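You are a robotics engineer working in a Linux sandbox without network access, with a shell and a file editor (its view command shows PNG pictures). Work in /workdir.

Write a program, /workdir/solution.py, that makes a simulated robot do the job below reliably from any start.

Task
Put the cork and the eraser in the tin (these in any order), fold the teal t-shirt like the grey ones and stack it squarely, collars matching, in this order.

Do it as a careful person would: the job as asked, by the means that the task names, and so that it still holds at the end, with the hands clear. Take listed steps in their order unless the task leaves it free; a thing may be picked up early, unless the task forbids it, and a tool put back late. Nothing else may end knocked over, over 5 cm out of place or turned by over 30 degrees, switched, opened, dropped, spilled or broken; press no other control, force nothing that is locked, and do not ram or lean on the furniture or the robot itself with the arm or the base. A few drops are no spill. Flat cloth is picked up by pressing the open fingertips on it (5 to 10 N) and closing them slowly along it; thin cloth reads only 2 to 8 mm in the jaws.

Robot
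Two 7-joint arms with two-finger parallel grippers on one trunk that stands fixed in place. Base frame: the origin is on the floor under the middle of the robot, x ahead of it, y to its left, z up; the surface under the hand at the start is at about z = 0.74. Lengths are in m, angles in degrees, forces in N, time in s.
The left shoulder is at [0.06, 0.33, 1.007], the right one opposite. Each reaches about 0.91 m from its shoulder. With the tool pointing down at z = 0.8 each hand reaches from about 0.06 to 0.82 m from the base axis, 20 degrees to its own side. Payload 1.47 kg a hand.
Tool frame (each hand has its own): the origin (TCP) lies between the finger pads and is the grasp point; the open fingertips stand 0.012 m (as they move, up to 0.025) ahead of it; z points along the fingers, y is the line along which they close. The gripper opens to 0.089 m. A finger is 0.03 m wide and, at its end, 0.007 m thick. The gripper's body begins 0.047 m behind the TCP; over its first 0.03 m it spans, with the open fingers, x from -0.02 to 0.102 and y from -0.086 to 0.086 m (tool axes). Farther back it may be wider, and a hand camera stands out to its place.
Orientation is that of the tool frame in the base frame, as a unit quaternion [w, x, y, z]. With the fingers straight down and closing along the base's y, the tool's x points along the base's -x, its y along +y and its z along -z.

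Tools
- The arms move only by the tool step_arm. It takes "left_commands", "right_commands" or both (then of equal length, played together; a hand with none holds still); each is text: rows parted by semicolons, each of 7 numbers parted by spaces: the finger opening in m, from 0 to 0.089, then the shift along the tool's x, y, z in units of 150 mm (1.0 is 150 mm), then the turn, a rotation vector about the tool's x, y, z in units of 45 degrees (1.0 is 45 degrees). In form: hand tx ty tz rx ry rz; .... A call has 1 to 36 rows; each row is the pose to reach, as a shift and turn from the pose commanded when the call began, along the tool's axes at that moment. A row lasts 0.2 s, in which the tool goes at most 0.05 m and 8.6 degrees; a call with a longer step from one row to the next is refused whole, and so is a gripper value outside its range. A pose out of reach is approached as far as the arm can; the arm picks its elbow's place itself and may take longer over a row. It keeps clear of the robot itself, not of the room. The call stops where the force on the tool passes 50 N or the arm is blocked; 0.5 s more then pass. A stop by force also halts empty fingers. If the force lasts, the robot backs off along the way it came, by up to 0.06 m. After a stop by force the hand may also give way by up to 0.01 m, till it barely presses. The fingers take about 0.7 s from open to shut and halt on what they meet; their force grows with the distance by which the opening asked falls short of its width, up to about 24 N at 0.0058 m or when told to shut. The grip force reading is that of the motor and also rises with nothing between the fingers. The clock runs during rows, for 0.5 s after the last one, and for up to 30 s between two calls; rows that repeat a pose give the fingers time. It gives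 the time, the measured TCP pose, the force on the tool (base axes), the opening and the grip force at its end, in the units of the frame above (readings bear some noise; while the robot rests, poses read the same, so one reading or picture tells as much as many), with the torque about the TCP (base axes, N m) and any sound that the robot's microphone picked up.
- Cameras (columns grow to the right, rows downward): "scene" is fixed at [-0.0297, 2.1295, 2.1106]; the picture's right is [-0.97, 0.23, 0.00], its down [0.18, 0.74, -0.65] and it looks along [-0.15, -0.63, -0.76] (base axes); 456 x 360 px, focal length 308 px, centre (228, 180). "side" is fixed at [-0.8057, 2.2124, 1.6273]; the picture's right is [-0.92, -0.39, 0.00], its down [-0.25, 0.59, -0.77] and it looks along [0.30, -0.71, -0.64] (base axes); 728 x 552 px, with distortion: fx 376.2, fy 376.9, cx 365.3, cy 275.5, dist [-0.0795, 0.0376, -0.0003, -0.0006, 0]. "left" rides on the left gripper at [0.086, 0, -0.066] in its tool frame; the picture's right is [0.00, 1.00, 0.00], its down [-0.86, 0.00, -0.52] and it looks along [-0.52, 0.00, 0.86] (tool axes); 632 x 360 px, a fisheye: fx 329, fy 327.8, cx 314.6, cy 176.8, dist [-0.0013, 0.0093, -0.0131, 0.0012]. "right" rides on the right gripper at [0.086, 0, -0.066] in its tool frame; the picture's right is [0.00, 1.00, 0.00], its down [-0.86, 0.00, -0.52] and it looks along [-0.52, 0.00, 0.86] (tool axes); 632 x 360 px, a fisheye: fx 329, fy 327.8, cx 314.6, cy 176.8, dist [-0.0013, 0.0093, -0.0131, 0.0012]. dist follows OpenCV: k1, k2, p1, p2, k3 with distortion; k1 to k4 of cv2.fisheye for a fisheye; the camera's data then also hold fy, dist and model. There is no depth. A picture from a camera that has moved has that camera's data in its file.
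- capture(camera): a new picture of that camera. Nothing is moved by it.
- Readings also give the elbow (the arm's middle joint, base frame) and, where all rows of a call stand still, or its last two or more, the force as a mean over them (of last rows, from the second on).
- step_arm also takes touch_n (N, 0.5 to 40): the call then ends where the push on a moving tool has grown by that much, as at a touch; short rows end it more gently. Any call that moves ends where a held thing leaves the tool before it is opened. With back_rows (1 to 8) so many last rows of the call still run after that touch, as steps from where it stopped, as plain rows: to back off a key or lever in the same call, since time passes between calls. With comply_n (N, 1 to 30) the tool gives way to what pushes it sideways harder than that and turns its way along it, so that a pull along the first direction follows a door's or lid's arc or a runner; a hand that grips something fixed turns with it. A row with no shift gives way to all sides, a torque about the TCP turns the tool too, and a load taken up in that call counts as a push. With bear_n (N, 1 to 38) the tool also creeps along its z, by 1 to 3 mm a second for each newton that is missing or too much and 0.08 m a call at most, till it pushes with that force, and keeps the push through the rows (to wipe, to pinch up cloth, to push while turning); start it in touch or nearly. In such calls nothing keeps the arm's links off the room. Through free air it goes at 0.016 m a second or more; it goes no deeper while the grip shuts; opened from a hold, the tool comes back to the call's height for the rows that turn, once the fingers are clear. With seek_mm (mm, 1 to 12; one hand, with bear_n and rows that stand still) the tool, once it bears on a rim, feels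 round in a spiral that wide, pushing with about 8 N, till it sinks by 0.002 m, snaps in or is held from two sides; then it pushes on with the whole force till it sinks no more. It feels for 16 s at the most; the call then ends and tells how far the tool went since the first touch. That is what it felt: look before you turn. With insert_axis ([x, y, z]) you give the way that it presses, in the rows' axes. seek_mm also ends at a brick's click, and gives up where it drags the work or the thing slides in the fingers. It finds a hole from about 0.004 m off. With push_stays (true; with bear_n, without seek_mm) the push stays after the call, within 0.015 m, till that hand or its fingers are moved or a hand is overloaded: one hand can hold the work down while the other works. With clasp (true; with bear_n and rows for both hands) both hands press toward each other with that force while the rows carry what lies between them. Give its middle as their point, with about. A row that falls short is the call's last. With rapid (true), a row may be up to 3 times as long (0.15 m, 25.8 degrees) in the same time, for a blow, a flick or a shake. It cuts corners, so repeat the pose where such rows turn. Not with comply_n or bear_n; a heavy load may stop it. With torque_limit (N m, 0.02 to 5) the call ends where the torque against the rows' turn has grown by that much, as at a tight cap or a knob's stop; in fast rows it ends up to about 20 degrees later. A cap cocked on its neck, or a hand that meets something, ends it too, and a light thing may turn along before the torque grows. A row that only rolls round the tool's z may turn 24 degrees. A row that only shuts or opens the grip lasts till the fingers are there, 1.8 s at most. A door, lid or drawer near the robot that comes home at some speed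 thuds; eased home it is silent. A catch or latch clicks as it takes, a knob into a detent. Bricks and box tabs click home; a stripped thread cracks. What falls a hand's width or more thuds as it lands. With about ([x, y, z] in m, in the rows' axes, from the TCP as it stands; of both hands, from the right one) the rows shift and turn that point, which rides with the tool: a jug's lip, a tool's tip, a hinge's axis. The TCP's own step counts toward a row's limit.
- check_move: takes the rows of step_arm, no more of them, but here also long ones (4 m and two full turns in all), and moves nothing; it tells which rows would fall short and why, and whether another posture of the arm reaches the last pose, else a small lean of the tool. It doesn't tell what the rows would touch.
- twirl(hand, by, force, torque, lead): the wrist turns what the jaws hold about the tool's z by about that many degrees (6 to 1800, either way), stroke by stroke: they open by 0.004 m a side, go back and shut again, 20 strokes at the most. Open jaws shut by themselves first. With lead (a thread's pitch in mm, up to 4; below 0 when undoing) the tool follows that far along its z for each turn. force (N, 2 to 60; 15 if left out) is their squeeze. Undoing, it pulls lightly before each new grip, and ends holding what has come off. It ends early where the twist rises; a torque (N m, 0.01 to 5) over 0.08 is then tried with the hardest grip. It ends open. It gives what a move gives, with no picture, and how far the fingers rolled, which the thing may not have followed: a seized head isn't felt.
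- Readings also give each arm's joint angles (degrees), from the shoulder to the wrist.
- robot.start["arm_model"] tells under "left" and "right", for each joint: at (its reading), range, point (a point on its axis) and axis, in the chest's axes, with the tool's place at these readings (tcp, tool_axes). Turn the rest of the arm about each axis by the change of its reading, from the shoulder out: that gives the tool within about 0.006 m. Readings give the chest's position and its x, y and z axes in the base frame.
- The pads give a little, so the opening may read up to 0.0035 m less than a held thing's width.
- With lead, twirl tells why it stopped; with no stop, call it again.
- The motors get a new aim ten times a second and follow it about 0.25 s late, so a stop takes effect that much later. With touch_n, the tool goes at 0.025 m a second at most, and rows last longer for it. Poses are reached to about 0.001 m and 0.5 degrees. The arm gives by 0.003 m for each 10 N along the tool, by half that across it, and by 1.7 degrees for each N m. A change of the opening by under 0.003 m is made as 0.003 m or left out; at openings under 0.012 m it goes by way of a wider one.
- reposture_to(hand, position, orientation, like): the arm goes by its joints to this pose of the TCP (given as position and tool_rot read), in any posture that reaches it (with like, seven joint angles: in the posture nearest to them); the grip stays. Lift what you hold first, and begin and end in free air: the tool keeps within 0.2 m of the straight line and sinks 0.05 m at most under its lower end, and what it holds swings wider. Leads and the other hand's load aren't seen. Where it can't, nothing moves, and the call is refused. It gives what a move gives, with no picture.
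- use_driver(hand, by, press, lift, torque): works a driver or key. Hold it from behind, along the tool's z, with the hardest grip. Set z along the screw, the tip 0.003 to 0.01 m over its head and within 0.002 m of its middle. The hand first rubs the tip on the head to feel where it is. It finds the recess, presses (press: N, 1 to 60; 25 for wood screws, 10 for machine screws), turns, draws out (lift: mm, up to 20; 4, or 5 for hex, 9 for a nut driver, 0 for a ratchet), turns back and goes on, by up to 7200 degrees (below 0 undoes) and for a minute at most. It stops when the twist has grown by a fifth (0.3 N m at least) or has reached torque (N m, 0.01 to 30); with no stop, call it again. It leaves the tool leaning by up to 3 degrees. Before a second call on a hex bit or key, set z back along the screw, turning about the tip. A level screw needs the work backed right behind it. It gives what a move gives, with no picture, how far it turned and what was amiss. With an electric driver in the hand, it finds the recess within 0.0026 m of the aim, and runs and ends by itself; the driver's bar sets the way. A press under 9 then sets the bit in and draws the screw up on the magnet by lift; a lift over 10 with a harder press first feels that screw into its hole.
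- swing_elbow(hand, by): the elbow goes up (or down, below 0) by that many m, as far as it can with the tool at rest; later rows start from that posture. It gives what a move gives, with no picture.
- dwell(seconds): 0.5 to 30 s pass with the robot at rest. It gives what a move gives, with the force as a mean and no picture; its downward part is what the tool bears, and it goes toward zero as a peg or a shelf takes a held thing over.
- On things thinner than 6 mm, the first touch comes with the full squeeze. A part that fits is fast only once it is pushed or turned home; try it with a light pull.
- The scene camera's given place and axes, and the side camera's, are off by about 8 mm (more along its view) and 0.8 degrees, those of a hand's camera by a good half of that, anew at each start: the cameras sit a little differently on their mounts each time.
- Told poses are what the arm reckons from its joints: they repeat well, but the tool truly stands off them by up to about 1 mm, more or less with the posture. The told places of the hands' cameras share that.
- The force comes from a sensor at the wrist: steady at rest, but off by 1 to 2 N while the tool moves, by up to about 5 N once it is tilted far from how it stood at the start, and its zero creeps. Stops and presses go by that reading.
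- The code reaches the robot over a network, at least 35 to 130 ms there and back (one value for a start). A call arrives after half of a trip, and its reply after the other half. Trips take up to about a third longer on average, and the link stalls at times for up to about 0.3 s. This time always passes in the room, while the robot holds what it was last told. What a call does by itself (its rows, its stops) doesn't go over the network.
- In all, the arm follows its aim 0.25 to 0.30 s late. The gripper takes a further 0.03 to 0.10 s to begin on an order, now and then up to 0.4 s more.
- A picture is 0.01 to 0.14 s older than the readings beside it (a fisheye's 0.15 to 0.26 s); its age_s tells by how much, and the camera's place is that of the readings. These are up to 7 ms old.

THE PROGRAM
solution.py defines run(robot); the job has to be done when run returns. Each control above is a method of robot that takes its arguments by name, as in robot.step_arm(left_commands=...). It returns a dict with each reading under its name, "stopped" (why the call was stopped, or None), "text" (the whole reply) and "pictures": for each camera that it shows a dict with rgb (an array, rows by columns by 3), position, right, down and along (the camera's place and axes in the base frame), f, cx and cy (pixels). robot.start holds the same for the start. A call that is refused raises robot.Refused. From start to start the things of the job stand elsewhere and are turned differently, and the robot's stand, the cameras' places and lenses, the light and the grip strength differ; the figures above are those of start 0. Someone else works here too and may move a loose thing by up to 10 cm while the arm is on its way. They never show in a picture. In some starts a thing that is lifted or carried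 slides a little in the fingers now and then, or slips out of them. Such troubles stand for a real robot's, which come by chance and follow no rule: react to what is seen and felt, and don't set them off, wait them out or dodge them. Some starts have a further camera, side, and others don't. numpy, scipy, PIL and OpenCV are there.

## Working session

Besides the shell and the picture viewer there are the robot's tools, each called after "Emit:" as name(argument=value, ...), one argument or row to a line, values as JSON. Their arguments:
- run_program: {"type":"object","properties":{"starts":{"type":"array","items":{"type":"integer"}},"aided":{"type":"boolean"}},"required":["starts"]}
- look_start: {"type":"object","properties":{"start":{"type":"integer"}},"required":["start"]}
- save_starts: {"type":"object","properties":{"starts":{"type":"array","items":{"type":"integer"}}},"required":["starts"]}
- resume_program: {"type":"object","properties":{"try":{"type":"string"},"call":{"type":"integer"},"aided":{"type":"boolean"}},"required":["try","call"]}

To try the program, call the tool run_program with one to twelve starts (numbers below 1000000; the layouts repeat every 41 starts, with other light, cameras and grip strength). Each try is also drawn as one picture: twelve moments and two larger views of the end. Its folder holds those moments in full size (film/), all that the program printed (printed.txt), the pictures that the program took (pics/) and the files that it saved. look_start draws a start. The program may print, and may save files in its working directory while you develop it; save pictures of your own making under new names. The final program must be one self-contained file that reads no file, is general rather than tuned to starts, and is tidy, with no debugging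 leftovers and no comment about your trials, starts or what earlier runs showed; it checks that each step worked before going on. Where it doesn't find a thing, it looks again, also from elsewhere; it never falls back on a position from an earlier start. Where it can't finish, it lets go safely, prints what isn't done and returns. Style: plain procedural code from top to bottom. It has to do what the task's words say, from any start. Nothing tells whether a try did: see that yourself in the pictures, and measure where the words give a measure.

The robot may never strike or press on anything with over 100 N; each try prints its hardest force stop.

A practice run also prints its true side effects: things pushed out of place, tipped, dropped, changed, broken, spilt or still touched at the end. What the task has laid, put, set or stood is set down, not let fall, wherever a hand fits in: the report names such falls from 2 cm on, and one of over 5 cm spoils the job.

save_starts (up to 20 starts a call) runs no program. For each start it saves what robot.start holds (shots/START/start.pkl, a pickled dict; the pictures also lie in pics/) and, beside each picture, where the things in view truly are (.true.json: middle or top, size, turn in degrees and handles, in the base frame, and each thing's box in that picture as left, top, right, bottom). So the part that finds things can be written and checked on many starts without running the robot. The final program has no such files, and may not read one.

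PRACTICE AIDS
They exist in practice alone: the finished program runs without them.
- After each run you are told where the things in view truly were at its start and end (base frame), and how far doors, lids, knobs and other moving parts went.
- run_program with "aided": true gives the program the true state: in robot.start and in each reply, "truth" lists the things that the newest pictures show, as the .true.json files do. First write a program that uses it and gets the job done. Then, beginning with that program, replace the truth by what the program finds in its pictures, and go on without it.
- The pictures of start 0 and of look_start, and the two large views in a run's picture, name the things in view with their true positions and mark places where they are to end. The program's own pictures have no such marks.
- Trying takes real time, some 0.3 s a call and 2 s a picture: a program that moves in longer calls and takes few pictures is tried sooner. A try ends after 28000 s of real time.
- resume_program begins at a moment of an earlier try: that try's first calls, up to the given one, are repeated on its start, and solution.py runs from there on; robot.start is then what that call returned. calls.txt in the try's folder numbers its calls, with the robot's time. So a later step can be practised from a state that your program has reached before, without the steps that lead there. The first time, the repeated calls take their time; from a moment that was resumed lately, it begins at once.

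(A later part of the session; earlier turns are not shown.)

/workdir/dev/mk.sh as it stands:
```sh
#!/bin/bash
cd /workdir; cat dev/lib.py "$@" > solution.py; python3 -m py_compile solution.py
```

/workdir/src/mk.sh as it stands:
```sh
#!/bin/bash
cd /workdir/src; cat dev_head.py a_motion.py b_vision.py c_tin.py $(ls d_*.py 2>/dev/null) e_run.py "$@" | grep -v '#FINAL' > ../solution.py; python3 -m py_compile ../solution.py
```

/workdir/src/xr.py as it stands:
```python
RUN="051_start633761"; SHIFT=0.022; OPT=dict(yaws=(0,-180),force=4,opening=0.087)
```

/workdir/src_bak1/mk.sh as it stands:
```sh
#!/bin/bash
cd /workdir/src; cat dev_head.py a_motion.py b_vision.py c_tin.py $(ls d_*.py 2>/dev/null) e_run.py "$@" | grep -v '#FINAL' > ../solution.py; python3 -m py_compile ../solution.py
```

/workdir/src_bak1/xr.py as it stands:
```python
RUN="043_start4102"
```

```bash
cd /workdir; cat src/dev_head.py src/a_motion.py
```

```text
import pickle as _pk, numpy as _np
_np.set_printoptions(precision=4, suppress=True, linewidth=220, legacy="1.25")
_LOG = open("log.txt", "w", buffering=1); _D = {"t": 0.0, "n": 0}
def log(*a): print("%6.1f" % _D["t"], *a, file=_LOG)
def dev_note(reply):
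    _D["t"] = reply["time_s"]; _D["last"] = reply
    for line in reply["text"].split("\n"):
        if any(k in line for k in ("leant", "sound", "heard", "out of reach", "keeps clear", "short by")): log("!!", line[:160])
def dev_save(picture, fix):
    _D["n"] += 1
    _pk.dump(dict(pic=picture, fix=fix), open("v%02d.pkl" % _D["n"], "wb")); log("picture v%02d" % _D["n"])
    for t in _D.get("truth") or []:
        if "teal" in t["name"]: log("   truth", {k: t.get(k) for k in ("centre", "top_z", "corners")})
        if "folded" in t["name"] and t["centre"][2] > 0.76: log("   truth grey", t["centre"], t["yaw"])
def status(tag):
    r = _D["last"]
    log(tag, *["| %s tip=%s F=%s w=%.4f" % (h[0], _np.round(tips_of(h) - [0, 0, TABLE], 4), _np.round(r[h + "_force"], 1), arm[h]["width"]) for h in HANDS])
def checkpoint(name):
    _pk.dump((arm, {k: v for k, v in room.items() if k != "tin view"}), open("state_%s.pkl" % name, "wb")); log("== checkpoint", name)
def restore(robot, run, name):
    a, r = _pk.load(open("/workdir/runs/%s/state_%s.pkl" % (run, name), "rb")); arm.update(a); room.update(r); note(robot.start)
def describe(tag, c):
    log(tag, c["origin"], "yaw %.1f len %.4f half %.4f" % (c["yaw"], c["length"], c["half"]))
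    us = _np.arange(0.02, c["length"] - 0.02, 0.04)
    log("   left ", _np.round([side_of(c, 1, u, 0.01) * 1000 for u in us]), "right", _np.round([side_of(c, -1, u, 0.01) * 1000 for u in us]))
    log("   end  ", _np.round([end_of(c, v, 0.005) * 1000 for v in _np.arange(-0.08, 0.081, 0.02)]))
def dev_before(rows):
    _D["rows"] = (rows, {h: arm[h]["joints"].copy() for h in rows})
def dev_after():
    rows, before = _D["rows"]
    with open("joints.pkl", "ab") as f: _pk.dump((_D["t"], rows, before, {h: arm[h]["joints"].copy() for h in rows}), f)
    for h in rows:
        q = before[h][None]; k = int(_np.argmin([_np.linalg.norm(r[0] - arm[h]["place"]) + 1e-6 * (len(rows[h]) - i) for i, r in enumerate(rows[h])]))
        for r in rows[h][:k + 1]: q = solve(h, q, r, 3)[0]
        real = arm[h]["joints"][None]
        d = _np.linalg.norm(forward(h, q)[2][0, 3] - forward(h, real)[2][0, 3])
        if d > 0.03 or wall_gap(h, real)[0] < 0.025: log("   elbow", h, "off %.3f wall %.3f" % (d, wall_gap(h, real)[0]), _np.round(before[h]), _np.round(q[0]), _np.round(real[0]))
"""Put the cork and the eraser in the tin, then fold the teal t-shirt and stack it on the grey ones.

The shirt lies face down. Its sleeves and sides are folded in, its upper half is laid over the
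lower one, and the bundle is turned on the mat and drawn onto the pile by both hands.
Lengths are in m, angles in degrees, places in the base frame.
"""

import itertools

import cv2
import numpy as np
from scipy.ndimage import map_coordinates
from scipy.optimize import least_squares, minimize
from scipy.spatial.transform import Rotation

HANDS = ("left", "right")
OPEN = 0.089
TABLE = 0.7405
STROKE = 0.035
UP = np.array([0.0, 0.0, 1.0])
SIDEWAYS = np.array([0.0, 1.0, 0.0])
CAMERA = np.array([0.086, 0.0, -0.066])
REST = {"left": np.array([0.25, 0.62, 1.08]), "right": np.array([0.4, -0.24, 1.05])}

# How an edge is laid over: first drawn out by tug, lifted to ceiling at most, lowered at the slope fall, the fingers ending rolled by roll.
SIDE_FOLD = {"tug": 0.0, "ceiling": 0.2, "fall": 0.8, "roll": 20}
END_FOLD = {"tug": 0.06, "ceiling": 0.12, "fall": 2.0, "roll": 2}

arm = {}
room = {}


class Stuck(Exception):
    """The job cannot go on."""


# ---------------------------------------------------------------- geometry

def rot(axis, angle):
    return Rotation.from_euler(axis, angle, degrees=True).as_matrix()


def flat(angle):
    """Turn in the table's plane: its columns point along the angle and to the left of it."""
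    return rot("z", angle)[:2, :2]


def heading(way):
    return np.degrees(np.arctan2(way[1], way[0]))


def wrap(angle, period=360):
    return (angle + period / 2) % period - period / 2


def above(xy, height):
    return np.array([xy[0], xy[1], TABLE + height])


def level(way):
    return np.append(way, 0)


def down(yaw, pitch=0.0):
    """Fingers down and closing across yaw; the camera is on the side opposite to yaw, and pitch swings the fingers there."""
    return rot("z", yaw) @ np.diag([-1.0, 1.0, -1.0]) @ rot("y", pitch)


def finger_length(opening):
    return np.interp(opening, [0, 0.02, 0.04, 0.06, OPEN], [0.0245, 0.025, 0.0238, 0.021, 0.012])


def pose(tips, axes, opening):
    """The tool's place, axes and opening that put the middle of the fingertips at tips."""
    return tips - axes[:, 2] * finger_length(opening), axes, opening


def tips_of(hand):
    return arm[hand]["place"] + arm[hand]["axes"][:, 2] * finger_length(arm[hand]["width"])


def here(hand, shift=(0, 0, 0), opening=None):
    """The hand's present pose, shifted or with another opening."""
    now = arm[hand]
    return now["place"] + shift, now["axes"], now["asked"] if opening is None else opening


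def spaced(ways, step=0.04, turn=7.0):
    """Rows through each hand's poses, the hands keeping pace with each other."""
    rows = {hand: [poses[0]] for hand, poses in ways.items()}
    for i in range(1, len(next(iter(ways.values())))):
        legs = {hand: (w[i][0] - w[i - 1][0], Rotation.from_matrix(w[i - 1][1].T @ w[i][1]).as_rotvec()) for hand, w in ways.items()}
        n = int(max(max(np.linalg.norm(d) / step, np.degrees(np.linalg.norm(r)) / turn) for d, r in legs.values())) + 1
        for hand, (d, r) in legs.items():
            place, axes, opening = ways[hand][i - 1]
            change = ways[hand][i][2] - opening
            rows[hand] += [(place + f * d, axes @ Rotation.from_rotvec(f * r).as_matrix(), opening + f * change) for f in np.arange(1, n + 1) / n]
    return rows


# ---------------------------------------------------------------- the arms' postures

def shoulder(hand):
    return room["chest"] + arm[hand]["model"]["point"][0]


def forward(hand, joints):
    """For each posture: the tool's place and axes, and a point and the axis of each joint."""
    model = arm[hand]["model"]
    turn, shift = np.tile(np.eye(3), (len(joints), 1, 1)), np.tile(room["chest"], (len(joints), 1))
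    points, axes = [], []
    for i in range(7):
        axis, point = np.array(model["axis"][i]), np.array(model["point"][i])
        points.append(turn @ point + shift)
        axes.append(turn @ axis)
        turn = turn @ Rotation.from_rotvec(np.radians(joints[:, i, None] - model["at"][i]) * axis).as_matrix()
        shift = points[-1] - turn @ point
    return turn @ model["tcp"] + shift, turn @ np.transpose(model["tool_axes"]), np.stack(points, 1), np.stack(axes, 1)


def solve(hand, joints, goal, steps):
    """The nearest postures that reach the goal, and by how much each misses it."""
    for i in range(steps + 1):
        place, tool, points, axes = forward(hand, joints)
        error = np.hstack([goal[0] - place, Rotation.from_matrix(goal[1] @ tool.transpose(0, 2, 1)).as_rotvec()])
        if i < steps:
            jacobian = np.concatenate([np.cross(axes, place[:, None] - points), axes], 2)
            change = np.degrees(jacobian @ np.linalg.solve(jacobian.transpose(0, 2, 1) @ jacobian + 2e-4 * np.eye(6), error[..., None]))[..., 0]
            joints = joints + change / np.maximum(1, np.abs(change).max(1, keepdims=True) / 25)
    return joints, np.linalg.norm(error[:, :3], axis=1) + 0.1 * np.linalg.norm(error[:, 3:], axis=1)


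def balls(hand, joints):
    """Centres and radii of balls that fill the arm."""
    place, tool, p, a = forward(hand, joints)
    sign = 1 if hand == "left" else -1
    bulge = p[:, 3] + 0.1 * sign * a[:, 3]
    waist = p[:, 4] - 0.18 * a[:, 4] * np.sign((a[:, 4] * (p[:, 4] - p[:, 3])).sum(1, keepdims=True))
    pedestal = [(p[:, 0] - drop * UP, 0.045) for drop in (0.05, 0.1)]
    parts = [*pedestal, (p[:, 0], 0.06), ((p[:, 0] + p[:, 2]) / 2, 0.055), (p[:, 2], 0.05), (p[:, 3], 0.05), (bulge, 0.052),
             (0.6 * bulge + 0.4 * waist + 0.025 * sign * a[:, 3], 0.052), (waist, 0.05), ((waist + p[:, 4]) / 2, 0.05),
             (p[:, 4], 0.05), (p[:, 4] + 0.05 * sign * a[:, 5], 0.045), (p[:, 4] - 0.03 * sign * a[:, 5], 0.045),
             (p[:, 6] - 0.1 * tool[:, :, 2], 0.05), (p[:, 6], 0.045), (place + tool @ [0, 0.04, -0.08], 0.035),
             (place + tool @ [0, -0.04, -0.08], 0.035), (place + tool @ CAMERA, 0.02)]
    return np.stack([centre for centre, _ in parts], 1), np.array([radius for _, radius in parts])


def wall_gap(hand, joints):
    """How far the arm keeps from the wall; the hand, whose place is known better than the elbow's, is given a credit."""
    centres, radii = balls(hand, joints)
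    return (centres[..., 1] - radii + 0.025 * (np.arange(len(radii)) >= len(radii) - 5)).min(1) - room["wall"]


def swing_fault(hand, start, end):
    """How badly the swing from one posture to another nears the wall, dips toward the things on the table or strays from its line."""
    swing = np.linspace(start, end, 12)
    centres, radii = balls(hand, swing)
    place, tool = forward(hand, swing)[:2]
    low = np.minimum((centres[..., 2] - radii).min(1), place[:, 2] + 0.02 * tool[:, 2, 2]) - TABLE
    wall = wall_gap(hand, swing)
    stray = np.linalg.norm(place[:, None] - np.linspace(place[0], place[-1], 20), axis=2).min(1).max()
    room["swing"] = "low %.3f %.3f %.3f wall %.3f stray %.3f" % (low[0], low.min(), low[-1], wall.min(), stray)  #DEV
    return 40 * (max(min(0.02, wall[0]) - wall.min(), 0) + max(min(0.12, low[0], low[-1]) - 0.02 - low.min(), 0)) + 5 * max(stray - 0.19, 0)


def arm_gap(first, second):
    """The least distance between two arms' balls over a motion."""
    apart = np.linalg.norm(first[0][:, :, None] - second[0][:, None], axis=3)
    return (apart - first[1][:, None] - second[1]).min()


def trace(hand, joints, rows):
    """The joint paths by which the arm follows the rows from these postures, and by how much each misses them."""
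    paths, worst = [], 0
    for row in rows:
        joints, miss = solve(hand, joints, row, 3)
        paths.append(joints)
        worst = np.maximum(worst, miss)
    return np.stack(paths, 1), worst


def reaching(hand, goal, near):
    """Postures that reach the goal, one of them close to near; the shoulder takes each in two ways."""
    bearing = heading(goal[0] - shoulder(hand)) * (1 if hand == "right" else -1)
    seeds = np.array([[bearing + swing, 25, -swing, 100, 0, 70, wrist] for swing in range(-45, 111, 15) for wrist in (-110, 10, 130)])
    joints, miss = solve(hand, np.vstack([near, seeds]), goal, 30)
    joints = np.vstack([joints, joints * [1, -1, 1, 1, 1, 1, 1] + [180, 0, 180, 0, 0, 0, 0]])
    joints, miss = solve(hand, wrap(joints - [0, 0, 0, 90, 0, 0, 0]) + [0, 0, 0, 90, 0, 0, 0], goal, 2)
    limits = np.array(arm[hand]["model"]["range"])
    joints = joints[(miss < 0.001) & (joints > limits[:, 0]).all(1) & (joints < limits[:, 1]).all(1)]
    return joints[[i for i in range(len(joints)) if (np.abs(joints[:i] - joints[i]).max(1, initial=0) > 4).all()]]


def postures(hand, rows):
    """The best postures to begin the rows in, as (fault, merit, joint path); a fault of 0 is none.

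    A posture counts as bad as its close neighbours, since a small difference may grow along the rows.
    """
    limits, now = np.array(arm[hand]["model"]["range"]), arm[hand]["joints"]
    joints = reaching(hand, rows[0], now)
    if not len(joints):
        return []
    paths, misses = trace(hand, np.vstack([joints + [-swing, 0, swing, 0, 0, 0, 0] for swing in (0, -4, 4)]), rows)
    leeway = np.minimum(paths - limits[:, 0], np.minimum(limits[:, 1], 177) - paths).min((1, 2))
    wall = wall_gap(hand, paths.reshape(-1, 7)).reshape(3, len(joints), -1).min((0, 2))
    faults = 40 * np.maximum(0.035 - wall, 0) + (np.maximum(8 - leeway, 0) / 8 + 400 * np.maximum(misses - 0.001, 0))[:len(joints)]
    rated = []
    for fault, path in zip(faults, paths):
        twist = np.abs(path[[0, -1]]).mean(0) @ [0.02, 0, 0.03, 0, 0, 0, 0] + 0.1 * abs(path[0, 4]) + 0.03 * np.abs(path[0] - now).max()
        merit = forward(hand, path)[2][:, 3, 2].min() - twist / 90
        rated.append((fault, merit - 0.08 * swing_fault(hand, now, path[0]), path))
    return sorted(rated, key=lambda option: option[0] - option[1])[:12]


def plan(ways):
    """The fault of the best postures for the hands' ways, and these postures."""
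    rows = spaced(ways, 0.035, 8)
    options = {hand: postures(hand, rows[hand]) if hand in ways else [(0, 0, arm[hand]["joints"][None])] for hand in HANDS}
    bodies = {hand: [balls(hand, path) for _, _, path in options[hand]] for hand in HANDS}
    best = (np.inf, np.inf, None)
    for left, left_body in zip(options["left"], bodies["left"]):
        for right, right_body in zip(options["right"], bodies["right"]):
            fault = left[0] + right[0] + 30 * max(0.035 - arm_gap(left_body, right_body), 0)
            if fault - left[1] - right[1] < best[0]:
                best = (fault - left[1] - right[1], fault, {"left": left[2][0], "right": right[2][0]})
                room["why"] = "gap %.3f wall %.3f faults %.2f %.2f" % (arm_gap(left_body, right_body), wall_gap("right", right[2]).min(), left[0], right[0])  #DEV
    return best[1:]


# ---------------------------------------------------------------- moving

def note(reply):
    for hand in HANDS:
        if hand + "_position" in reply:
            w, x, y, z = reply[hand + "_tool_rot"]
            arm[hand].update(place=np.array(reply[hand + "_position"], float), axes=Rotation.from_quat([x, y, z, w]).as_matrix(),
                             joints=np.array(reply[hand + "_joint angles"], float), width=reply[hand + "_gripper_width"],
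                             force=np.array(reply[hand + "_force"], float))
    dev_note(reply)  #DEV
    return reply


def row_text(hand, rows):
    place, axes = arm[hand]["place"], arm[hand]["axes"]
    numbers = [(np.clip(g, 0, OPEN), *(axes.T @ (p - place) / 0.15), *(Rotation.from_matrix(axes.T @ a).as_rotvec(degrees=True) / 45)) for p, a, g in rows]
    return "; ".join(" ".join(f"{n:.5f}" for n in row) for row in numbers)


def nears_wall(rows, margin):
    """Whether the rows would take the right arm closer to the wall than the margin."""
    gaps = wall_gap("right", trace("right", arm["right"]["joints"][None], [here("right"), *rows.get("right", [])])[0][0])
    return gaps.min() < min(gaps[0] - 0.005, margin)


def play(robot, rows, **options):
    """Run the rows. False if the robot stopped or fell short, or if they would take the right arm to the wall."""
    if nears_wall(rows, 0.003):
        log("!! rows would meet the wall")  #DEV
        return False
    count = len(next(iter(rows.values())))
    for part in np.array_split(np.arange(count), (count + 35) // 36):
        texts = {hand + "_commands": row_text(hand, [rows[hand][i] for i in part]) for hand in rows}
        dev_before({hand: [rows[hand][i] for i in part] for hand in rows})  #DEV
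        reply = note(robot.step_arm(**texts, **options))
        dev_after()  #DEV
        for hand in rows:
            arm[hand]["asked"] = rows[hand][part[-1]][2]
        short = max(np.linalg.norm(arm[hand]["place"] - rows[hand][part[-1]][0]) for hand in rows)
        if reply["stopped"] or (short > 0.009 and "bear_n" not in options):
            log("play ended: short %.4f" % short, (reply["stopped"] or "")[:150])  #DEV
            return False
    return True


def move(robot, ways, step=0.04, turn=7.0, wait=0, **options):
    """Move the hands on straight lines through their poses, and stay for wait rows."""
    rows = spaced({hand: [here(hand), *poses] for hand, poses in ways.items()}, step, turn)
    return play(robot, {hand: r[1:] + r[-1:] * wait for hand, r in rows.items()}, **options)


def rise(robot, hands, height=0.12):
    low = [hand for hand in hands if tips_of(hand)[2] < TABLE + height - 0.02]
    if low:
        move(robot, {hand: [here(hand, (TABLE + height - tips_of(hand)[2]) * UP)] for hand in low})


def reposture(robot, hand, goal, joints, splits=2):
    """Swing the arm to the goal in this posture; by way of a raised pose where the direct swing is awkward or refused."""
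    now = arm[hand]["joints"]
    log("swing", hand, "%.2f" % swing_fault(hand, now, joints), room["swing"], splits)  #DEV
    if swing_fault(hand, now, joints) < (0.05 if splits else 1):
        x, y, z, w = Rotation.from_matrix(goal[1]).as_quat()
        try:
            note(robot.reposture_to(hand=hand, position=goal[0].tolist(), orientation=[float(w), float(x), float(y), float(z)], like=joints.tolist()))
            log("   posture", hand, np.round(joints), np.round(arm[hand]["joints"])) if np.abs(joints - arm[hand]["joints"]).max() > 8 else None  #DEV
            return np.linalg.norm(arm[hand]["place"] - goal[0]) < 0.01
        except robot.Refused:
            log("refused", hand, np.round(arm[hand]["joints"]), np.round(joints))  #DEV
            pass
    halfway = (now + joints) / 2
    place, axes = (part[0] for part in forward(hand, halfway[None])[:2])
    via = (np.maximum((2 * place + arm[hand]["place"] + goal[0]) / 4, [0.3, room["wall"] + 0.2, TABLE + 0.25]), axes)
    choices = reaching(hand, via, halfway) if splits else []
    if not len(choices):
        return False
    halfway = min(choices, key=lambda choice: sum(swing_fault(hand, end, choice) + (np.abs(choice - end).max() / 300) ** 2 for end in (now, joints)))
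    return reposture(robot, hand, via, halfway, splits - 1) and reposture(robot, hand, goal, joints, splits - 1)


def rest(robot, hand):
    """Take a hand out of the way."""
    if np.linalg.norm(arm[hand]["place"] - REST[hand]) > 0.02:
        rise(robot, [hand])
        goal = (REST[hand], down(180 if hand == "left" else -150), arm[hand]["asked"])
        joints = plan({hand: [goal]})[1]
        if joints is not None:
            reposture(robot, hand, goal, joints[hand])


def swing_gap(first, joints):
    """How far the arms keep apart when first swings to its joints, and then the other one."""
    second = HANDS[first == "left"]
    swing = {hand: balls(hand, np.linspace(arm[hand]["joints"], joints[hand], 10)) for hand in HANDS}
    return min(arm_gap(swing[first], (swing[second][0][:1], swing[second][1])), arm_gap(swing[second], (swing[first][0][-1:], swing[first][1])))


def get_ready(robot, ways):
    """Bring the hands to the first pose of their ways, in postures that suit the whole ways; by way of their rest if need be."""
    rise(robot, ways)
    for attempt in range(2):
        joints = plan(ways)[1]
        log("plan", list(ways), "%.2f" % plan(ways)[0], room.get("why"))  #DEV
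        if joints is None:
            break
        order = sorted(ways, key=lambda hand: swing_gap(hand, joints), reverse=True)
        if attempt or swing_gap(order[0], joints) > 0.01:
            if all(reposture(robot, hand, ways[hand][0], joints[hand]) for hand in order):
                return
            rise(robot, ways)
        for hand in HANDS:
            rest(robot, hand)
    raise Stuck("the arms do not reach the place")


def leaning(hand, tips, axes, about):
    """The axes, tipped about the given level axis just so far that the arm reaches the tips."""
    about = about * np.sign(about @ np.cross(tips - shoulder(hand), UP))
    for angle in range(46):
        tipped = Rotation.from_rotvec(about * angle, degrees=True).as_matrix() @ axes
        back = shoulder(hand) - tips + 0.272 * tipped[:, 2]
        along = back @ tipped[:, 2]
        if np.hypot(np.linalg.norm(back - along * tipped[:, 2]) - 0.076, along) < 0.625:
            break
    return tipped, angle
```

```bash
cd /workdir; cat src/b_vision.py
```

```text
# ---------------------------------------------------------------- cameras

def mounted(picture, fix):
    """The picture with its camera corrected by fix, a shift and a turn in the camera's axes."""
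    axes = np.stack([picture["right"], picture["down"], picture["along"]], 1)
    return dict(picture, eye=picture["position"] + axes @ fix[:3], axes=axes @ Rotation.from_rotvec(fix[3:]).as_matrix())


def bend(view, angle):
    return np.polyval([*view["dist"][::-1], 1], angle * angle)


def project(view, points):
    x, y, z = np.moveaxis((points - view["eye"]) @ view["axes"], -1, 0)
    radius = np.hypot(x, y) + 1e-12
    angle = np.minimum(np.arctan2(radius, z), 1.3)
    scale = angle * bend(view, angle) / radius
    return np.stack([view["cx"] + view["f"] * scale * x, view["cy"] + view["fy"] * scale * y], -1)


def on_level(view, pixels, height):
    """Where the pixels' rays meet the level at this height over the table."""
    a, b = (pixels[..., 0] - view["cx"]) / view["f"], (pixels[..., 1] - view["cy"]) / view["fy"]
    angle = radius = np.hypot(a, b) + 1e-12
    for _ in range(5):
        angle = radius / bend(view, angle)
    ray = np.stack([a * np.sin(angle) / radius, b * np.sin(angle) / radius, np.cos(angle)], -1) @ view["axes"].T
    return view["eye"] + ray * ((TABLE + height - view["eye"][2]) / np.minimum(ray[..., 2], -0.05))[..., None]


def sample(image, pixels):
    return map_coordinates(image, [pixels[..., 1], pixels[..., 0]], order=1)


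def developed(picture):
    """The picture with its tone, the log of its colours; what the dark fingers hide is NaN."""
    colours = cv2.GaussianBlur(picture["rgb"].astype(np.float32), (0, 0), 0.7)
    light = colours.max(2)
    dark = cv2.morphologyEx((light < 0.42 * np.median(light)).astype(np.uint8), cv2.MORPH_OPEN, np.ones((11, 11), np.uint8))
    tone = np.log(colours + 8)
    tone[cv2.dilate(dark, np.ones((9, 9), np.uint8)) > 0] = np.nan
    clear = cv2.erode(1 - dark, np.ones((15, 15), np.uint8), borderValue=0).astype(float)
    return dict(picture, colours=colours, tone=tone, clear=clear)


def snap(robot, hand):
    picture = robot.capture(camera=hand)["pictures"][hand]  #FINAL
    reply = robot.capture(camera=hand); picture = reply["pictures"][hand]; _D["truth"] = reply.get("truth")  #DEV
    dev_save(picture, arm[hand]["fix"])  #DEV
    return mounted(developed(picture), arm[hand]["fix"])


def look(robot, xy, yaw=-180, height=0.4, slant=0):
    """A view of the place from above by the right hand's camera."""
    for slant in range(slant, 50, 8):
        axes = down(yaw, 31 + slant)
        eye = above(xy + flat(yaw)[:, 0] * height * np.tan(np.radians(slant)), height)
        ways = {"right": [(eye - axes @ CAMERA, axes, OPEN)]}
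        if postures("right", ways["right"]):
            break
    rest(robot, "left")
    get_ready(robot, ways)
    if arm["right"]["asked"] < OPEN:
        move(robot, {"right": [here("right", opening=OPEN)]})
    return snap(robot, "right")


def plan_view(view, height, middle, yaw, reach, cell):
    """The view's grey tone laid on a level, rows running along yaw, and the place of each cell."""
    steps = np.arange(-round(reach / cell), round(reach / cell) + 1) * cell
    xy = middle + np.stack(np.meshgrid(steps, steps, indexing="ij"), -1) @ flat(yaw).T
    pixels = project(view, np.dstack([xy, np.full(xy.shape[:2], TABLE + height)])).astype(np.float32)
    return cv2.remap(view["tone"].mean(2), pixels[..., 0], pixels[..., 1], cv2.INTER_LINEAR, borderValue=np.nan), xy


def finger_ends(pictures):
    """The pixels of the open fingers' ends, which are dark in all pictures."""
    light = np.max([picture["rgb"].max(2) for picture in pictures], 0).astype(np.float32)
    ends = []
    for left in (110, 400):
        window = cv2.resize(light[200:300, left:left + 120], None, fx=4, fy=4)
        _, labels, stats, _ = cv2.connectedComponentsWithStats((window < 0.45 * np.median(window[:60])).astype(np.uint8))
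        if len(stats) < 2:
            return None
        finger = labels == 1 + stats[1:, cv2.CC_STAT_AREA].argmax()
        top = np.argmax(finger[:-24].sum(1) > 48)
        across = np.flatnonzero(finger[top + 24])
        if not 75 < len(across) < 125:
            return None
        ends.append([left + across.mean() / 4 - 0.375, 199.5 + top / 4])
    return np.array(ends)


def teal_edge(view):
    """The clearly seen pixels of the teal shirt's edge, and each pixel's distance inside that edge."""
    teal = cv2.resize(view["colours"][..., 1] - view["colours"][..., 0], None, fx=3, fy=3) > 1
    contours = cv2.findContours(teal.astype(np.uint8), cv2.RETR_EXTERNAL, cv2.CHAIN_APPROX_NONE)[0]
    inside = np.zeros(teal.shape, np.uint8)
    edge = np.zeros((0, 2))
    if contours:
        contour = max(contours, key=cv2.contourArea)
        cv2.drawContours(inside, [contour], 0, 1, -1)
        edge = (contour[::4, 0] - 1) / 3
    depth = np.minimum(cv2.distanceTransform(inside, cv2.DIST_L2, 0), 900) - np.minimum(cv2.distanceTransform(1 - inside, cv2.DIST_L2, 0), 900)
    depth = cv2.resize(depth - 0.5 * np.sign(depth), view["clear"].shape[::-1], interpolation=cv2.INTER_AREA) / 3
    return edge[sample(view["clear"], edge) > 0.99], depth


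def calibrate(pictures, place, axes):
    """The camera's error on its mount: the fingers have to show where they are, and the shirt alike in all pictures.

    place and axes are the tool's for the first picture.
    """
    edges = [teal_edge(picture) for picture in pictures]
    ends = finger_ends(pictures)
    fingers = place + np.array([[0.0132, -0.0495, 0.012], [0.0132, 0.0495, 0.012]]) @ axes.T
    pairs = [(i, j) for i in range(len(pictures)) for j in range(len(pictures)) if i != j]
    spread = np.repeat([0.004, 0.007] + [0.0005, 0.0015] * len(pictures), 3)

    def landings(x):
        views = [mounted(picture, x[:6] + own) for picture, own in zip(pictures, x[6:].reshape(-1, 6))]
        return [project(views[j], on_level(views[i], edges[i][0], 0.0025)) for i, j in pairs]

    def misfit(x, used):
        parts = [0.4 * np.arcsinh(sample(edges[j][1], pixels[keep])) for (_, j), pixels, keep in zip(pairs, landings(x), used)]
        if ends is not None:
            parts.append((project(mounted(pictures[0], x[:6]), fingers) - ends).ravel() / 0.7)
        return np.concatenate(parts + [x / spread])

    x = np.zeros(len(spread))
    for reach in (25, 3):
        used = [(sample(pictures[j]["clear"], pixels) > 0.99) & (np.abs(sample(edges[j][1], pixels)) < reach) for (_, j), pixels in zip(pairs, landings(x))]
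        x = least_squares(misfit, x, x_scale=spread, args=(used,)).x
    log("calibrated", x[:3] * 1000, np.degrees(x[3:6]), ends is not None)  #DEV
    return x[:6]


# ---------------------------------------------------------------- finding things

def hues(view):
    """How red and how yellow each pixel is."""
    return view["tone"][..., :2] - view["tone"][..., 1:]


def mat_hue(views):
    """The hue of the mat, from a band round the shirt."""
    bands = [hues(view)[np.abs(teal_edge(view)[1] + 14) < 8] for view in views]
    return np.nanmedian(np.concatenate(bands), axis=0)


def spot(views, name, near=None):
    """The middle and the long way of the cork or the eraser: close to near, or else on the mat. None if it is not seen."""
    best = None
    for view in views:
        red, yellow = np.moveaxis(np.nan_to_num(hues(view) - room["mat"], nan=-1), -1, 0)
        if name == "cork":
            tint, height = np.where(red > -0.03, yellow / 0.37, 0), 0.018
        else:
            tint, height = np.where((red > 0.06) & (yellow < 0), (red - yellow) / 0.45, 0), 0.009
        mask = cv2.morphologyEx((tint > 0.55).astype(np.uint8), cv2.MORPH_OPEN, np.ones((5, 5), np.uint8))
        like_mat = ((np.abs(red) < 0.07) & (np.abs(yellow) < 0.12)).astype(float)
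        for contour in cv2.findContours(mask, cv2.RETR_EXTERNAL, cv2.CHAIN_APPROX_NONE)[0]:
            pixels = contour[:, 0].astype(float)
            rim = on_level(view, pixels, height)[:, :2].astype(np.float32)
            middle, size, angle = cv2.minAreaRect(rim)
            strong = np.median(sample(tint, (pixels + pixels.mean(0)) / 2)) > 0.7
            if not (strong and 0.015 < min(size) < 0.042 and max(size) < 0.075 and cv2.contourArea(rim) > 3.5e-4):
                continue
            ring = project(view, above(middle, 0) + [rot("z", a)[:, 0] * 0.04 for a in range(0, 360, 15)])
            rank = sample(like_mat, ring).mean() - 6 * max(abs(middle[1] - room["middle"][1]) - 0.37, 0)
            if near is not None:
                rank += max(1.5 - np.linalg.norm(middle - near) / 0.11, 0)
            if rank > (best["rank"] if best else 0.35):
                best = {"middle": np.array(middle), "yaw": angle + 90 * (size[1] > size[0]), "rank": rank}
    return best


def find_tin(view, near, reach):
    """The middle and the long way of the tin, by the four straight edges of its rim. None if it is not seen."""
    cell, (a, b), best = 0.003, (27, 16), None
    for yaw in range(0, 180, 4):
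        grey, xy = plan_view(view, 0.02, near, yaw, reach + 0.09, cell)
        along, across = (slope / np.hypot(slope, 0.08) for slope in np.nan_to_num(np.gradient(grey)))
        ends = cv2.dilate(np.abs(cv2.blur(along, (int(1.6 * b), 1))), np.ones((3, 1), np.uint8))
        sides = cv2.dilate(np.abs(cv2.blur(across, (1, int(1.6 * a)))), np.ones((1, 3), np.uint8))
        score = (ends[:-2 * a, b:-b] * ends[2 * a:, b:-b] * sides[a:-a, :-2 * b] * sides[a:-a, 2 * b:]) ** 0.25
        i, j = np.unravel_index(score.argmax(), score.shape)
        if score[i, j] > (best["score"] if best else 0.6):
            best = {"middle": xy[i + a, j + b], "yaw": yaw, "score": score[i, j]}
    return best


def folded_outline(length, width):
    """Points round a folded t-shirt and round its collar, and at each the way to the darker side."""
    half = [(-0.5, 0), (-0.5, -0.38), (-0.43, -0.48), (0.39, -0.5), (0.44, -0.33), (0.28, -0.27), (0.2, -0.17), (0.16, -0.06)]
    corners = np.array(half + [(u, -v) for u, v in half[::-1]]) * [length, width]
    points, ways = [], []
    for i, (a, b) in enumerate(zip(corners[:-1], corners[1:])):
        side = np.linalg.norm(b - a)
        count = int(side / (0.0015 if 4 <= i <= 10 else 0.003))
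        points += list(np.linspace(a, b, count, endpoint=False))
        ways += [np.array([b[1] - a[1], a[0] - b[0]]) / side] * count
    return np.array(points), np.array(ways)


def find_pile(views, near, reach, size):
    """The top shirt of the pile: its middle, the way to its collar, its size and its height. None if it is not seen.

    size is a first guess; the height takes two views.
    """
    points, ways = folded_outline(*size)
    cell = 0.003
    border = int(size[0] / 2 / cell) + 3
    kernel = np.zeros((2 * border + 1, 2 * border + 1, 2), np.float32)
    np.add.at(kernel, tuple((np.round(points / cell).astype(int) + border).T), -ways)
    guesses = []
    for yaw in range(-180, 180, 5):
        score = 0
        for view in views:
            grey, xy = plan_view(view, 0.035, near, yaw, reach + 0.12, cell)
            slopes = np.nan_to_num(np.gradient(grey))
            slopes /= np.sqrt((slopes ** 2).sum(0) + 0.012 ** 2)
            score = score + cv2.filter2D(slopes[0], -1, kernel[..., 0]) + cv2.filter2D(slopes[1], -1, kernel[..., 1])
        guesses.append((score.max(), *xy[np.unravel_index(score.argmax(), score.shape)], yaw))
    greys = [view["tone"].mean(2) for view in views]
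    unit = np.array([0.004, 0.004, 2, 0.005, 0.03, 0.03])

    def misfit(x, start):
        px, py, yaw, height, *scale = start + x * unit
        match = 0
        for view, grey in zip(views, greys):
            rims = (np.c_[(points * scale + off * ways) @ flat(yaw).T + [px, py], np.full(len(points), TABLE + height)] for off in (-0.0025, 0.0025))
            light, dark = (sample(grey, project(view, rim)) for rim in rims)
            match += np.tanh(np.nan_to_num(light - dark) / 0.1).mean()
        return 0.002 * (x[3:] ** 2).sum() - match / len(views)

    best = None
    for _, *guess in sorted(guesses)[-5:]:
        start = np.array([*guess, 0.035, 1, 1])
        fit = minimize(misfit, np.zeros(6), (start,), "Nelder-Mead", options={"initial_simplex": np.vstack([np.zeros(6), np.eye(6)]), "xatol": 0.03})
        if -fit.fun > (best["score"] if best else 0.45):
            px, py, yaw, height, *scale = start + fit.x * unit
            best = {"middle": np.array([px, py]), "yaw": wrap(yaw), "height": height, "size": np.multiply(scale, size), "score": -fit.fun}
    return best


def find_wall(views, pile):
    """The y of the wall: just behind the table's long edge beyond the pile, else just behind the pile."""
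    corner = pile["middle"][1] - np.abs(flat(pile["yaw"])[1]) @ pile["size"] / 2
    edge = 0
    for view in views:
        grey, xy = plan_view(view, 0, np.array([pile["middle"][0] + 0.1, corner]), 0, 0.22, 0.002)
        edge = edge + np.median(np.abs(np.nan_to_num(np.gradient(grey, axis=1))), axis=0) / len(views)
    edge[(xy[0, :, 1] > corner - 0.01) | (xy[0, :, 1] < corner - 0.13)] = 0
    return xy[0, edge.argmax(), 1] - 0.012 if edge.max() > 0.008 else corner - 0.02


def cloth_outline(views, height):
    return np.concatenate([on_level(view, teal_edge(view)[0], height)[:, :2] for view in views])


def cloth_in(views, height, yaw=0.0, straight=0.5, guides=(-1, 1)):
    """The shirt as it lies, in a frame from the middle of its rear end along roughly yaw. None if it is not seen.

    straight is the part of its length, from the rear, whose sides are straight; guides are the sides that set the yaw.
    """
    rim = cloth_outline(views, height)
    if len(rim) < 200:
        return None
    for _ in range(3):
        u, v = (rim @ flat(yaw)).T
        rear, front = np.percentile(u, [2, 99.5])
        body = (u > rear + 0.03) & (u < rear + straight * (front - rear))
        middle = np.percentile(v[body], [5, 95]).mean() if body.any() else 0
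        sides = {sign: body & (sign * (v - middle) > 0.04) for sign in (-1, 1)}
        if min(side.sum() for side in sides.values()) < 15:
            return None
        right, left = (np.median(v[side]) for side in sides.values())
        origin = flat(yaw) @ [np.median(u[u < rear + 0.01]), (left + right) / 2]
        yaw += np.mean([heading([1, np.polyfit(u[sides[sign]], v[sides[sign]], 1)[0]]) for sign in guides])
    own = (rim - origin) @ flat(yaw)
    return {"origin": origin, "yaw": yaw, "length": np.percentile(own[:, 0], 99.5), "half": (left - right) / 2, "rim": own, "height": height}


def at(cloth, u, v):
    return cloth["origin"] + flat(cloth["yaw"]) @ [u, v]


def middle_of(cloth):
    return at(cloth, cloth["length"] / 2, 0)


def side_of(cloth, sign, u, reach=0.015):
    """How far out the cloth's edge lies on that side, around u."""
    rim = cloth["rim"]
    near = sign * rim[np.abs(rim[:, 0] - u) < reach, 1]
    return np.percentile(near[near > 0], 90) if (near > 0).any() else cloth["half"]


def end_of(cloth, v, reach=0.015):
    """How far the cloth's front end lies along it, around v."""
    rim = cloth["rim"]
    near = rim[(np.abs(rim[:, 1] - v) < reach) & (rim[:, 0] > 0.6 * cloth["length"]), 0]
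    return np.percentile(near, 90) if len(near) else cloth["length"]


def tip_of(cloth, sign):
    """The outermost point on that side."""
    return cloth["rim"][np.argsort(-sign * cloth["rim"][:, 1])[:3]].mean(0)


def still_there(view, cloth):
    """Whether the view shows the cloth's edge where it was measured."""
    seen = (cloth_outline([view], cloth["height"]) - cloth["origin"]) @ flat(cloth["yaw"])
    seen = seen[np.linalg.norm(at(cloth, 0, 0) + seen @ flat(cloth["yaw"]).T - view["eye"][:2], axis=1) < 0.2]
    gaps = np.linalg.norm(seen[:, None] - cloth["rim"], axis=2).min(1)
    log("still there?", len(seen), np.percentile(gaps, [50, 75, 90]) if len(seen) else None)  #DEV
    return len(seen) > 20 and np.median(gaps) < 0.008
```

```bash
cd /workdir; cat src/c_tin.py src/e_run.py; cat dev/rect.py; cat dev/rep.py
```

```text
# ---------------------------------------------------------------- looking round

def survey(robot):
    """Calibrate the hands' cameras, find the pile and the wall, and give the views taken."""
    first = {hand: developed(robot.start["pictures"][hand]) for hand in HANDS}
    place, axes = arm["right"]["place"], arm["right"]["axes"]
    arm["left"]["fix"] = calibrate([first["left"]], arm["left"]["place"], arm["left"]["axes"])
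    arm["right"]["fix"] = calibrate([first["right"]], place, axes)
    centres, radii = balls("right", arm["right"]["joints"][None])
    room["wall"] = (centres[0, :, 1] - radii).min()
    rest(robot, "left")

    views = [first["right"], look(robot, np.array([0.47, 0.22]), -90, 0.42, 8), look(robot, np.array([0.51, 0.03]), -180, 0.45)]
    rim = cloth_outline(views[1:], 0)
    if len(rim) < 300:
        raise Stuck("the teal t-shirt is not in sight")
    room["middle"] = np.percentile(rim, [1, 99], axis=0).mean(0)
    views.append(look(robot, room["middle"] + [0.02, -0.37], -270, 0.42, 8))
    arm["right"]["fix"] = calibrate(views, place, axes)
    views = [mounted(view, arm["right"]["fix"]) for view in views]
    room["mat"] = mat_hue(views)

    room["shirt"] = cloth_in(views[1:], 0.0025) or measure(robot, room["middle"], 0.44, 0.0025)
    guess = np.array([0.495 * room["shirt"]["length"], 1.1 * room["shirt"]["half"]])
    rough = find_pile(views[-1:], room["middle"] + [-0.03, -0.42], 0.2, guess)
    room["pile"] = rough or {"middle": room["middle"] + [-0.05, -0.42], "size": guess}
    views += locate_pile(robot)
    room["wall"] = find_wall(views[-3:], room["pile"])
    room["tin"] = find_tin(views[-1], room["middle"] + [0.15, -0.35], 0.25) or find_tin(views[-3], room["middle"] + [0.15, -0.35], 0.25)
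    log("survey", room["middle"], room["wall"], room["pile"], room["tin"])  #DEV
    return views


def locate_pile(robot):
    """Measure the pile from two places above it, and give the two views."""
    near, size = room["pile"]["middle"], room["pile"]["size"]
    for shift in ((0, 0), (0, 0), (0.12, 0.04), (-0.08, 0.04)):
        views = [look(robot, near + shift + [along, 0], -270, 0.34, 8) for along in (-0.03, 0.07)]
        pile = find_pile(views, near, 0.18, size)
        if pile:
            seen_whole = np.abs(pile["middle"] - near - shift).max() < 0.05
            near = pile["middle"]
            if seen_whole:
                room["pile"] = pile
                return views
    raise Stuck("the pile of grey shirts is not in sight")


def locate_tin(robot):
    """Find the tin from above, and give the view."""
    near = room["tin"]["middle"] if room["tin"] else room["middle"] + [0.2, -0.35]
    for shift, yaw, height in (((0, 0.01), -180, 0.3), ((-0.04, 0.04), -270, 0.42), ((0, 0.2), -180, 0.42), ((-0.2, 0.1), -270, 0.42)):
        view = look(robot, near + shift, yaw, height, 8)
        room["tin"] = find_tin(view, near + shift, 0.2)
        if room["tin"]:
            log("tin", room["tin"])  #DEV
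            return view
    raise Stuck("the tin is not in sight")


def search(robot, name, near):
    """Look for the cork or the eraser, first where it was and then all round the shirt."""
    round_shirt = [((-0.14, -0.2), -270), ((-0.14, 0.22), -90), ((-0.12, -0.2), -120), ((-0.08, 0), -180), ((0.12, -0.28), -180), ((0.12, 0.15), -180)]
    places = [] if near is None else [(near, -180), (near, -90)]
    for xy, yaw in places + [(room["middle"] + shift, yaw) for shift, yaw in round_shirt]:
        thing = spot([look(robot, np.maximum(xy, [0.3, room["wall"] + 0.2]), yaw, 0.38)], name, near)
        if thing:
            return thing
    raise Stuck(f"the {name} is not in sight")


# ---------------------------------------------------------------- the cork and the eraser

def grips_for(hand, name, thing, goal):
    """Ways to take the thing and to set it down at goal, with the same lean so that it lands as it stood; the handiest first.

    The hand leans toward its shoulder to reach far, and is turned about and leans away from it to reach near.
    """
    def lean(xy, yaw):
        return leaning(hand, above(xy, 0.05), down(yaw), down(yaw)[:, 1])[1]

    def outward(xy):
        return heading(shoulder(hand) - above(xy, 0))

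    xy, pile = thing["middle"], room["pile"]["middle"]
    if name == "cork":
        choices = [(outward(xy) + turn, 0.06, abs(turn) / 10) for turn in (0, -35, 35, -70, 70)]
    else:
        choices = [(outward(xy) + wrap(thing["yaw"] + turn - outward(xy), 180), opening, cost) for turn, opening, cost in ((0, 0.055, 0), (90, 0.07, 20))]
    past_pile = [min(goal[0], pile[0] + 0.17), max(goal[1], pile[1] + 0.17, min(xy[1], pile[1] + 0.3))]
    grips = []
    for yaw, opening, cost in choices:
        for about, turn in itertools.product((0, 180), (0, -30, 30)):
            pitch = max(lean(xy, yaw), lean(goal, outward(goal) + turn), about / 12)
            take, put = down(yaw + about, pitch), down(outward(goal) + turn, pitch)
            height = (0.007 if name == "cork" else 0.005) + 0.015 * np.sin(np.radians(pitch))
            way = [pose(above(xy, 0.11), take, opening), pose(above(xy, height), take, 0.03)[:2] + (opening,)]
            way += [pose(above(point, height + 0.042), axes, 0) for point, axes in ((xy, take), (past_pile, put), (goal, put))]
            if pitch < 34:
                grips.append({"hand": hand, "goal": goal, "way": way, "height": height, "opening": opening, "cost": pitch + cost + (about + abs(turn)) / 8})
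    return sorted(grips, key=lambda grip: grip["cost"])


def best_grip(robot, name, thing, goal):
    """The grip that brings the thing to goal; what is awkward for the right hand, the left one sets beside the shirt for it."""
    handover = room["middle"] + [-0.1, 0.215 * np.sign(thing["middle"][1] - room["middle"][1])]
    rated = []
    for hand, other, place in (("right", "left", goal), ("left", "right", handover)):
        if hand == "right" or np.linalg.norm(thing["middle"] - handover) > 0.04:
            rest(robot, other)
            for grip in grips_for(hand, name, thing, place):
                rated.append((plan({hand: grip["way"]})[0], grip))
                if rated[-1][0] < 0.05:
                    log("grip", len(rated), hand, grip["cost"])  #DEV
                    return grip
    if not rated:
        raise Stuck(f"the {name} is out of reach")
    log("!! grip", np.round([r[0] for r in rated], 1))  #DEV
    return min(rated, key=lambda option: option[0])[1]


def set_down(robot, hand, xy, height):
    """Lower the held thing till it stands, and let go. False, still holding it, if it meets something higher up."""
    axes = arm[hand]["axes"]
    if move(robot, {hand: [pose(above(xy, height + 0.008), axes, 0)]}, step=0.004, touch_n=3):
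        move(robot, {hand: [pose(above(xy, height - 0.008), axes, 0)]}, step=0.002, touch_n=2.5)
    log("set down at %.4f" % (tips_of(hand)[2] - TABLE - height))  #DEV
    if tips_of(hand)[2] > TABLE + height + 0.013 and arm[hand]["width"] > 0.012:
        move(robot, {hand: [here(hand, 0.02 * UP)]})
        return False
    move(robot, {hand: [here(hand, opening=arm[hand]["width"] + 0.014)]}, wait=1)
    move(robot, {hand: [here(hand, 0.03 * UP)]}, step=0.015)
    return True


def carry(robot, name, thing, goal):
    """One try at bringing the thing to goal. Gives the place to look for it afterwards."""
    for _ in range(4):
        grip, xy = best_grip(robot, name, thing, goal), thing["middle"]
        hand = grip["hand"]
        get_ready(robot, {hand: grip["way"]})
        move(robot, {hand: grip["way"][:1]}, wait=2)
        thing = spot([snap(robot, hand)], name, xy)
        log("hover", name, xy, thing, "opening", grip["opening"])  #DEV
        if thing is None:
            return xy
        if np.linalg.norm(thing["middle"] - xy) < 0.015:
            break
    else:
        return thing["middle"]

    taking, lifted = ((place + level(thing["middle"] - xy), axes, opening) for place, axes, opening in grip["way"][1:3])
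    xy, way = thing["middle"], [lifted, *grip["way"][3:]]
    move(robot, {hand: [(taking[0] + 0.04 * UP, *taking[1:])]})
    thing = spot([snap(robot, hand)], name, xy)
    log("low", thing)  #DEV
    if thing and np.linalg.norm(thing["middle"] - xy) > 0.012:
        return thing["middle"]
    if not move(robot, {hand: [taking]}, step=0.005, touch_n=4):
        return xy
    move(robot, {hand: [here(hand, opening=0)]})
    log("gripped %.4f" % arm[hand]["width"])  #DEV
    if arm[hand]["width"] < 0.012:
        move(robot, {hand: [here(hand, opening=grip["opening"])]})
        return xy

    if nears_wall(spaced({hand: way}), 0.02):
        log("!! new posture for carrying")  #DEV
        way[0] = (way[0][0] + 0.07 * UP, *way[0][1:])
        get_ready(robot, {hand: way})
    move(robot, {hand: way}, step=0.03)
    if arm[hand]["width"] < 0.012:
        return tips_of(hand)[:2]
    floor = 0.004 if hand == "right" else 0
    if np.linalg.norm(tips_of(hand)[:2] - grip["goal"]) < 0.01:
        if set_down(robot, hand, grip["goal"], grip["height"] + floor):
            return grip["goal"]
        move(robot, {hand: way[1:2]}, step=0.03)
    move(robot, {hand: [lifted]}, step=0.03)
    if not set_down(robot, hand, xy, grip["height"] + 0.004):
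        raise Stuck(f"there is no free place for the {name}")
    return xy


def in_tin(thing):
    offset = (thing["middle"] - room["tin"]["middle"]) @ flat(room["tin"]["yaw"])
    return abs(offset[0]) < 0.078 and abs(offset[1]) < 0.043


def stow(robot, name, other, views):
    """Put the thing into the tin, at the end that the other one leaves free, and see that it lies there."""
    thing = spot(views, name) or search(robot, name, None)
    view = room.pop("tin view", None) or locate_tin(robot)
    for _ in range(8):
        middle, along = room["tin"]["middle"], flat(room["tin"]["yaw"])[:, 0]
        taken = spot([view], other, middle)
        side = -np.sign((taken["middle"] - middle) @ along) if taken and in_tin(taken) else -np.sign(along[1] + 1e-6)
        near = carry(robot, name, thing, middle + 0.034 * side * along)
        view = locate_tin(robot)
        thing = spot([view], name, near)
        log("after carry", name, near, thing)  #DEV
        if thing and in_tin(thing):
            room["tin view"] = view
            return
        thing = search(robot, name, near)
    raise Stuck(f"the {name} did not get into the tin")



# ---------------------------------------------------------------- the job

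def let_go(robot):
    """Set down what the hands still hold, and take them clear."""
    for hand in HANDS:
        if holds(hand):
            move(robot, {hand: [here(hand, (TABLE + 0.005 - tips_of(hand)[2]) * UP)]}, step=0.005, touch_n=3)
            move(robot, {hand: [here(hand, opening=arm[hand]["width"] + 0.025)]}, wait=2)
    rise(robot, HANDS, 0.16)
    for hand in HANDS:
        rest(robot, hand)


def begin(robot):
    room.update(chest=np.array(robot.start["chest position"], float))
    for hand in HANDS:
        arm[hand] = {"model": robot.start["arm_model"][hand], "asked": OPEN}
    note(robot.start)


def run(robot):
    begin(robot)
    to_do = ["put the cork in the tin", "put the eraser in the tin", "fold the teal t-shirt", "stack it on the grey ones"]
    try:
        views = survey(robot)
        checkpoint("survey")  #DEV
        stow(robot, "cork", "eraser", views)
        to_do.pop(0)
        stow(robot, "eraser", "cork", views)
        to_do.pop(0)
        checkpoint("tin")  #DEV
        bundle = fold(robot)
        to_do.pop(0)
        room["bundle"] = bundle; checkpoint("bundle")  #DEV
        stack(robot, bundle)
        to_do.pop(0)
        look(robot, room["pile"]["middle"], -270, 0.22, 45)  #DEV
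    except (Stuck, robot.Refused) as why:
        print(f"Stopped, as {why}. Not done: {'; '.join(to_do)}.")
    let_go(robot)
# rectified views: after collar fold, staged, final
exec(open('/workdir/dev/t_h.py').read().split("if __name__")[0])
import glob
def log(*a): pass
tiles=[]
runs=[r for a in sys.argv[2:] for r in sorted(glob.glob('/workdir/runs/%s*'%a)) if glob.glob(r+'/state_drawn.pkl')]
for path in runs:
    run=path.split('/')[-1]; L=open(path+'/log.txt').read().split('\n')
    def before(tag):
        i=max(k for k,l in enumerate(L) if tag in l); return [int(l.split('v')[-1]) for l in L[:i] if ' picture v' in l][-1]
    S=lambda n:pickle.load(open(path+'/state_%s.pkl'%n,'rb'))[1]
    items=[]
    for c in sys.argv[1]:
        if c=='b': b=S('bundle')['bundle']; items.append((before('checkpoint bundle'),middle_of(b),b['yaw'],0.015))
        if c=='s': b=S('staged')['bundle']; items.append((before('checkpoint staged'),middle_of(b),b['yaw'],0.015))
        if c=='f': p=S('drawn')['pile']; items.append((before(' stacked '),p['middle'],p['yaw']-1.3,0.057))
    col=[]
    for k,mid,yaw,h in items:
        v=V(run,k); st=np.arange(-130,130)*0.001
        xy=mid+np.stack(np.meshgrid(-st,-st[10:-10],indexing='ij'),-1)@flat(yaw).T
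        px=project(v,np.dstack([xy,np.full(xy.shape[:2],TABLE+h)])).astype(np.float32)
        im=np.ascontiguousarray(cv2.remap(v['rgb'],px[...,0],px[...,1],cv2.INTER_CUBIC))
        cv2.rectangle(im,(120-94,130-114),(120+94,130+114),(255,0,0),1); col.append(im)
    cv2.putText(col[0],run.split('start')[1],(2,12),0,0.45,(255,255,0),1); tiles.append(np.vstack(col))
N=8 if len(tiles)<=8 or len(tiles)>12 else 6
while len(tiles)>N and len(tiles)%N: tiles.append(tiles[0]*0)
cv2.imwrite('/workdir/dev/m.jpg',np.vstack([np.hstack(tiles[i:i+N]) for i in range(0,len(tiles),N)])[...,::-1])
import sys,glob,re,os,subprocess
runs=sorted(glob.glob('/workdir/runs/*')); tag=sys.argv[1] if len(sys.argv)>1 else os.path.basename(runs[-1])[:3]
pics=[]
for r in sorted(glob.glob('/workdir/runs/%s_*'%tag),key=lambda r:int(r.split('start')[-1])):
    L=open(r+'/log.txt').read().split('\n'); c=lambda k:sum(k in l for l in L)
    cl=[re.search(r'yaw (\S+) len (\S+) half (\S+)',l).groups() for l in L if re.match(r' *\S+ (cloth|stacked) ',l)]
    off=[l.split('OFF')[1] for l in L if ' OFF ' in l]
    tops=[eval(l[l.index('{'):])['top_z'] for l in L if '   truth {' in l]
    print(os.path.basename(r),'hover',c(' hover '),'grips',c('gripped'),'pinches',c(' pinched '),'slides',c(' slid '),'| w',' '.join('%.0f'%(2000*float(x[2])) for x in cl),'| len',cl[-1][1] if cl else '','OFF',re.sub(r'(\.\d)\d{6,}',r'\1',off[-1]) if off else '','top',tops[-1:] )
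    for l in L:
        if '!!' in l or 'refused' in l or 'not pressed' in l or (' swing ' in l and ' 0.00 low' not in l) or ('play ended' in l and 'changed by as much' not in l) or (' plan ' in l and not re.search(r"\] 0\.[01]\d gap",l)): print('    ',re.sub(' +',' ',l)[:170])
    v=sorted(glob.glob(r+'/v*.pkl')); pics+=v[-2:]
subprocess.run(['python3','/workdir/dev/mp.py','4','0.7']+pics)
```

```bash
cd /workdir; echo 'RUN="051_start633761"; SHIFT=0.022; OPT=dict(yaws=(-90,-270),force=4,opening=0.087)' > src/xr.py; src/mk.sh xr.py x12.py; ls runs | tail -8
```

```text
052_start2
052_start23
052_start37
052_start7
053_start633761
054_start633761
055_start633761
056_start633761
```

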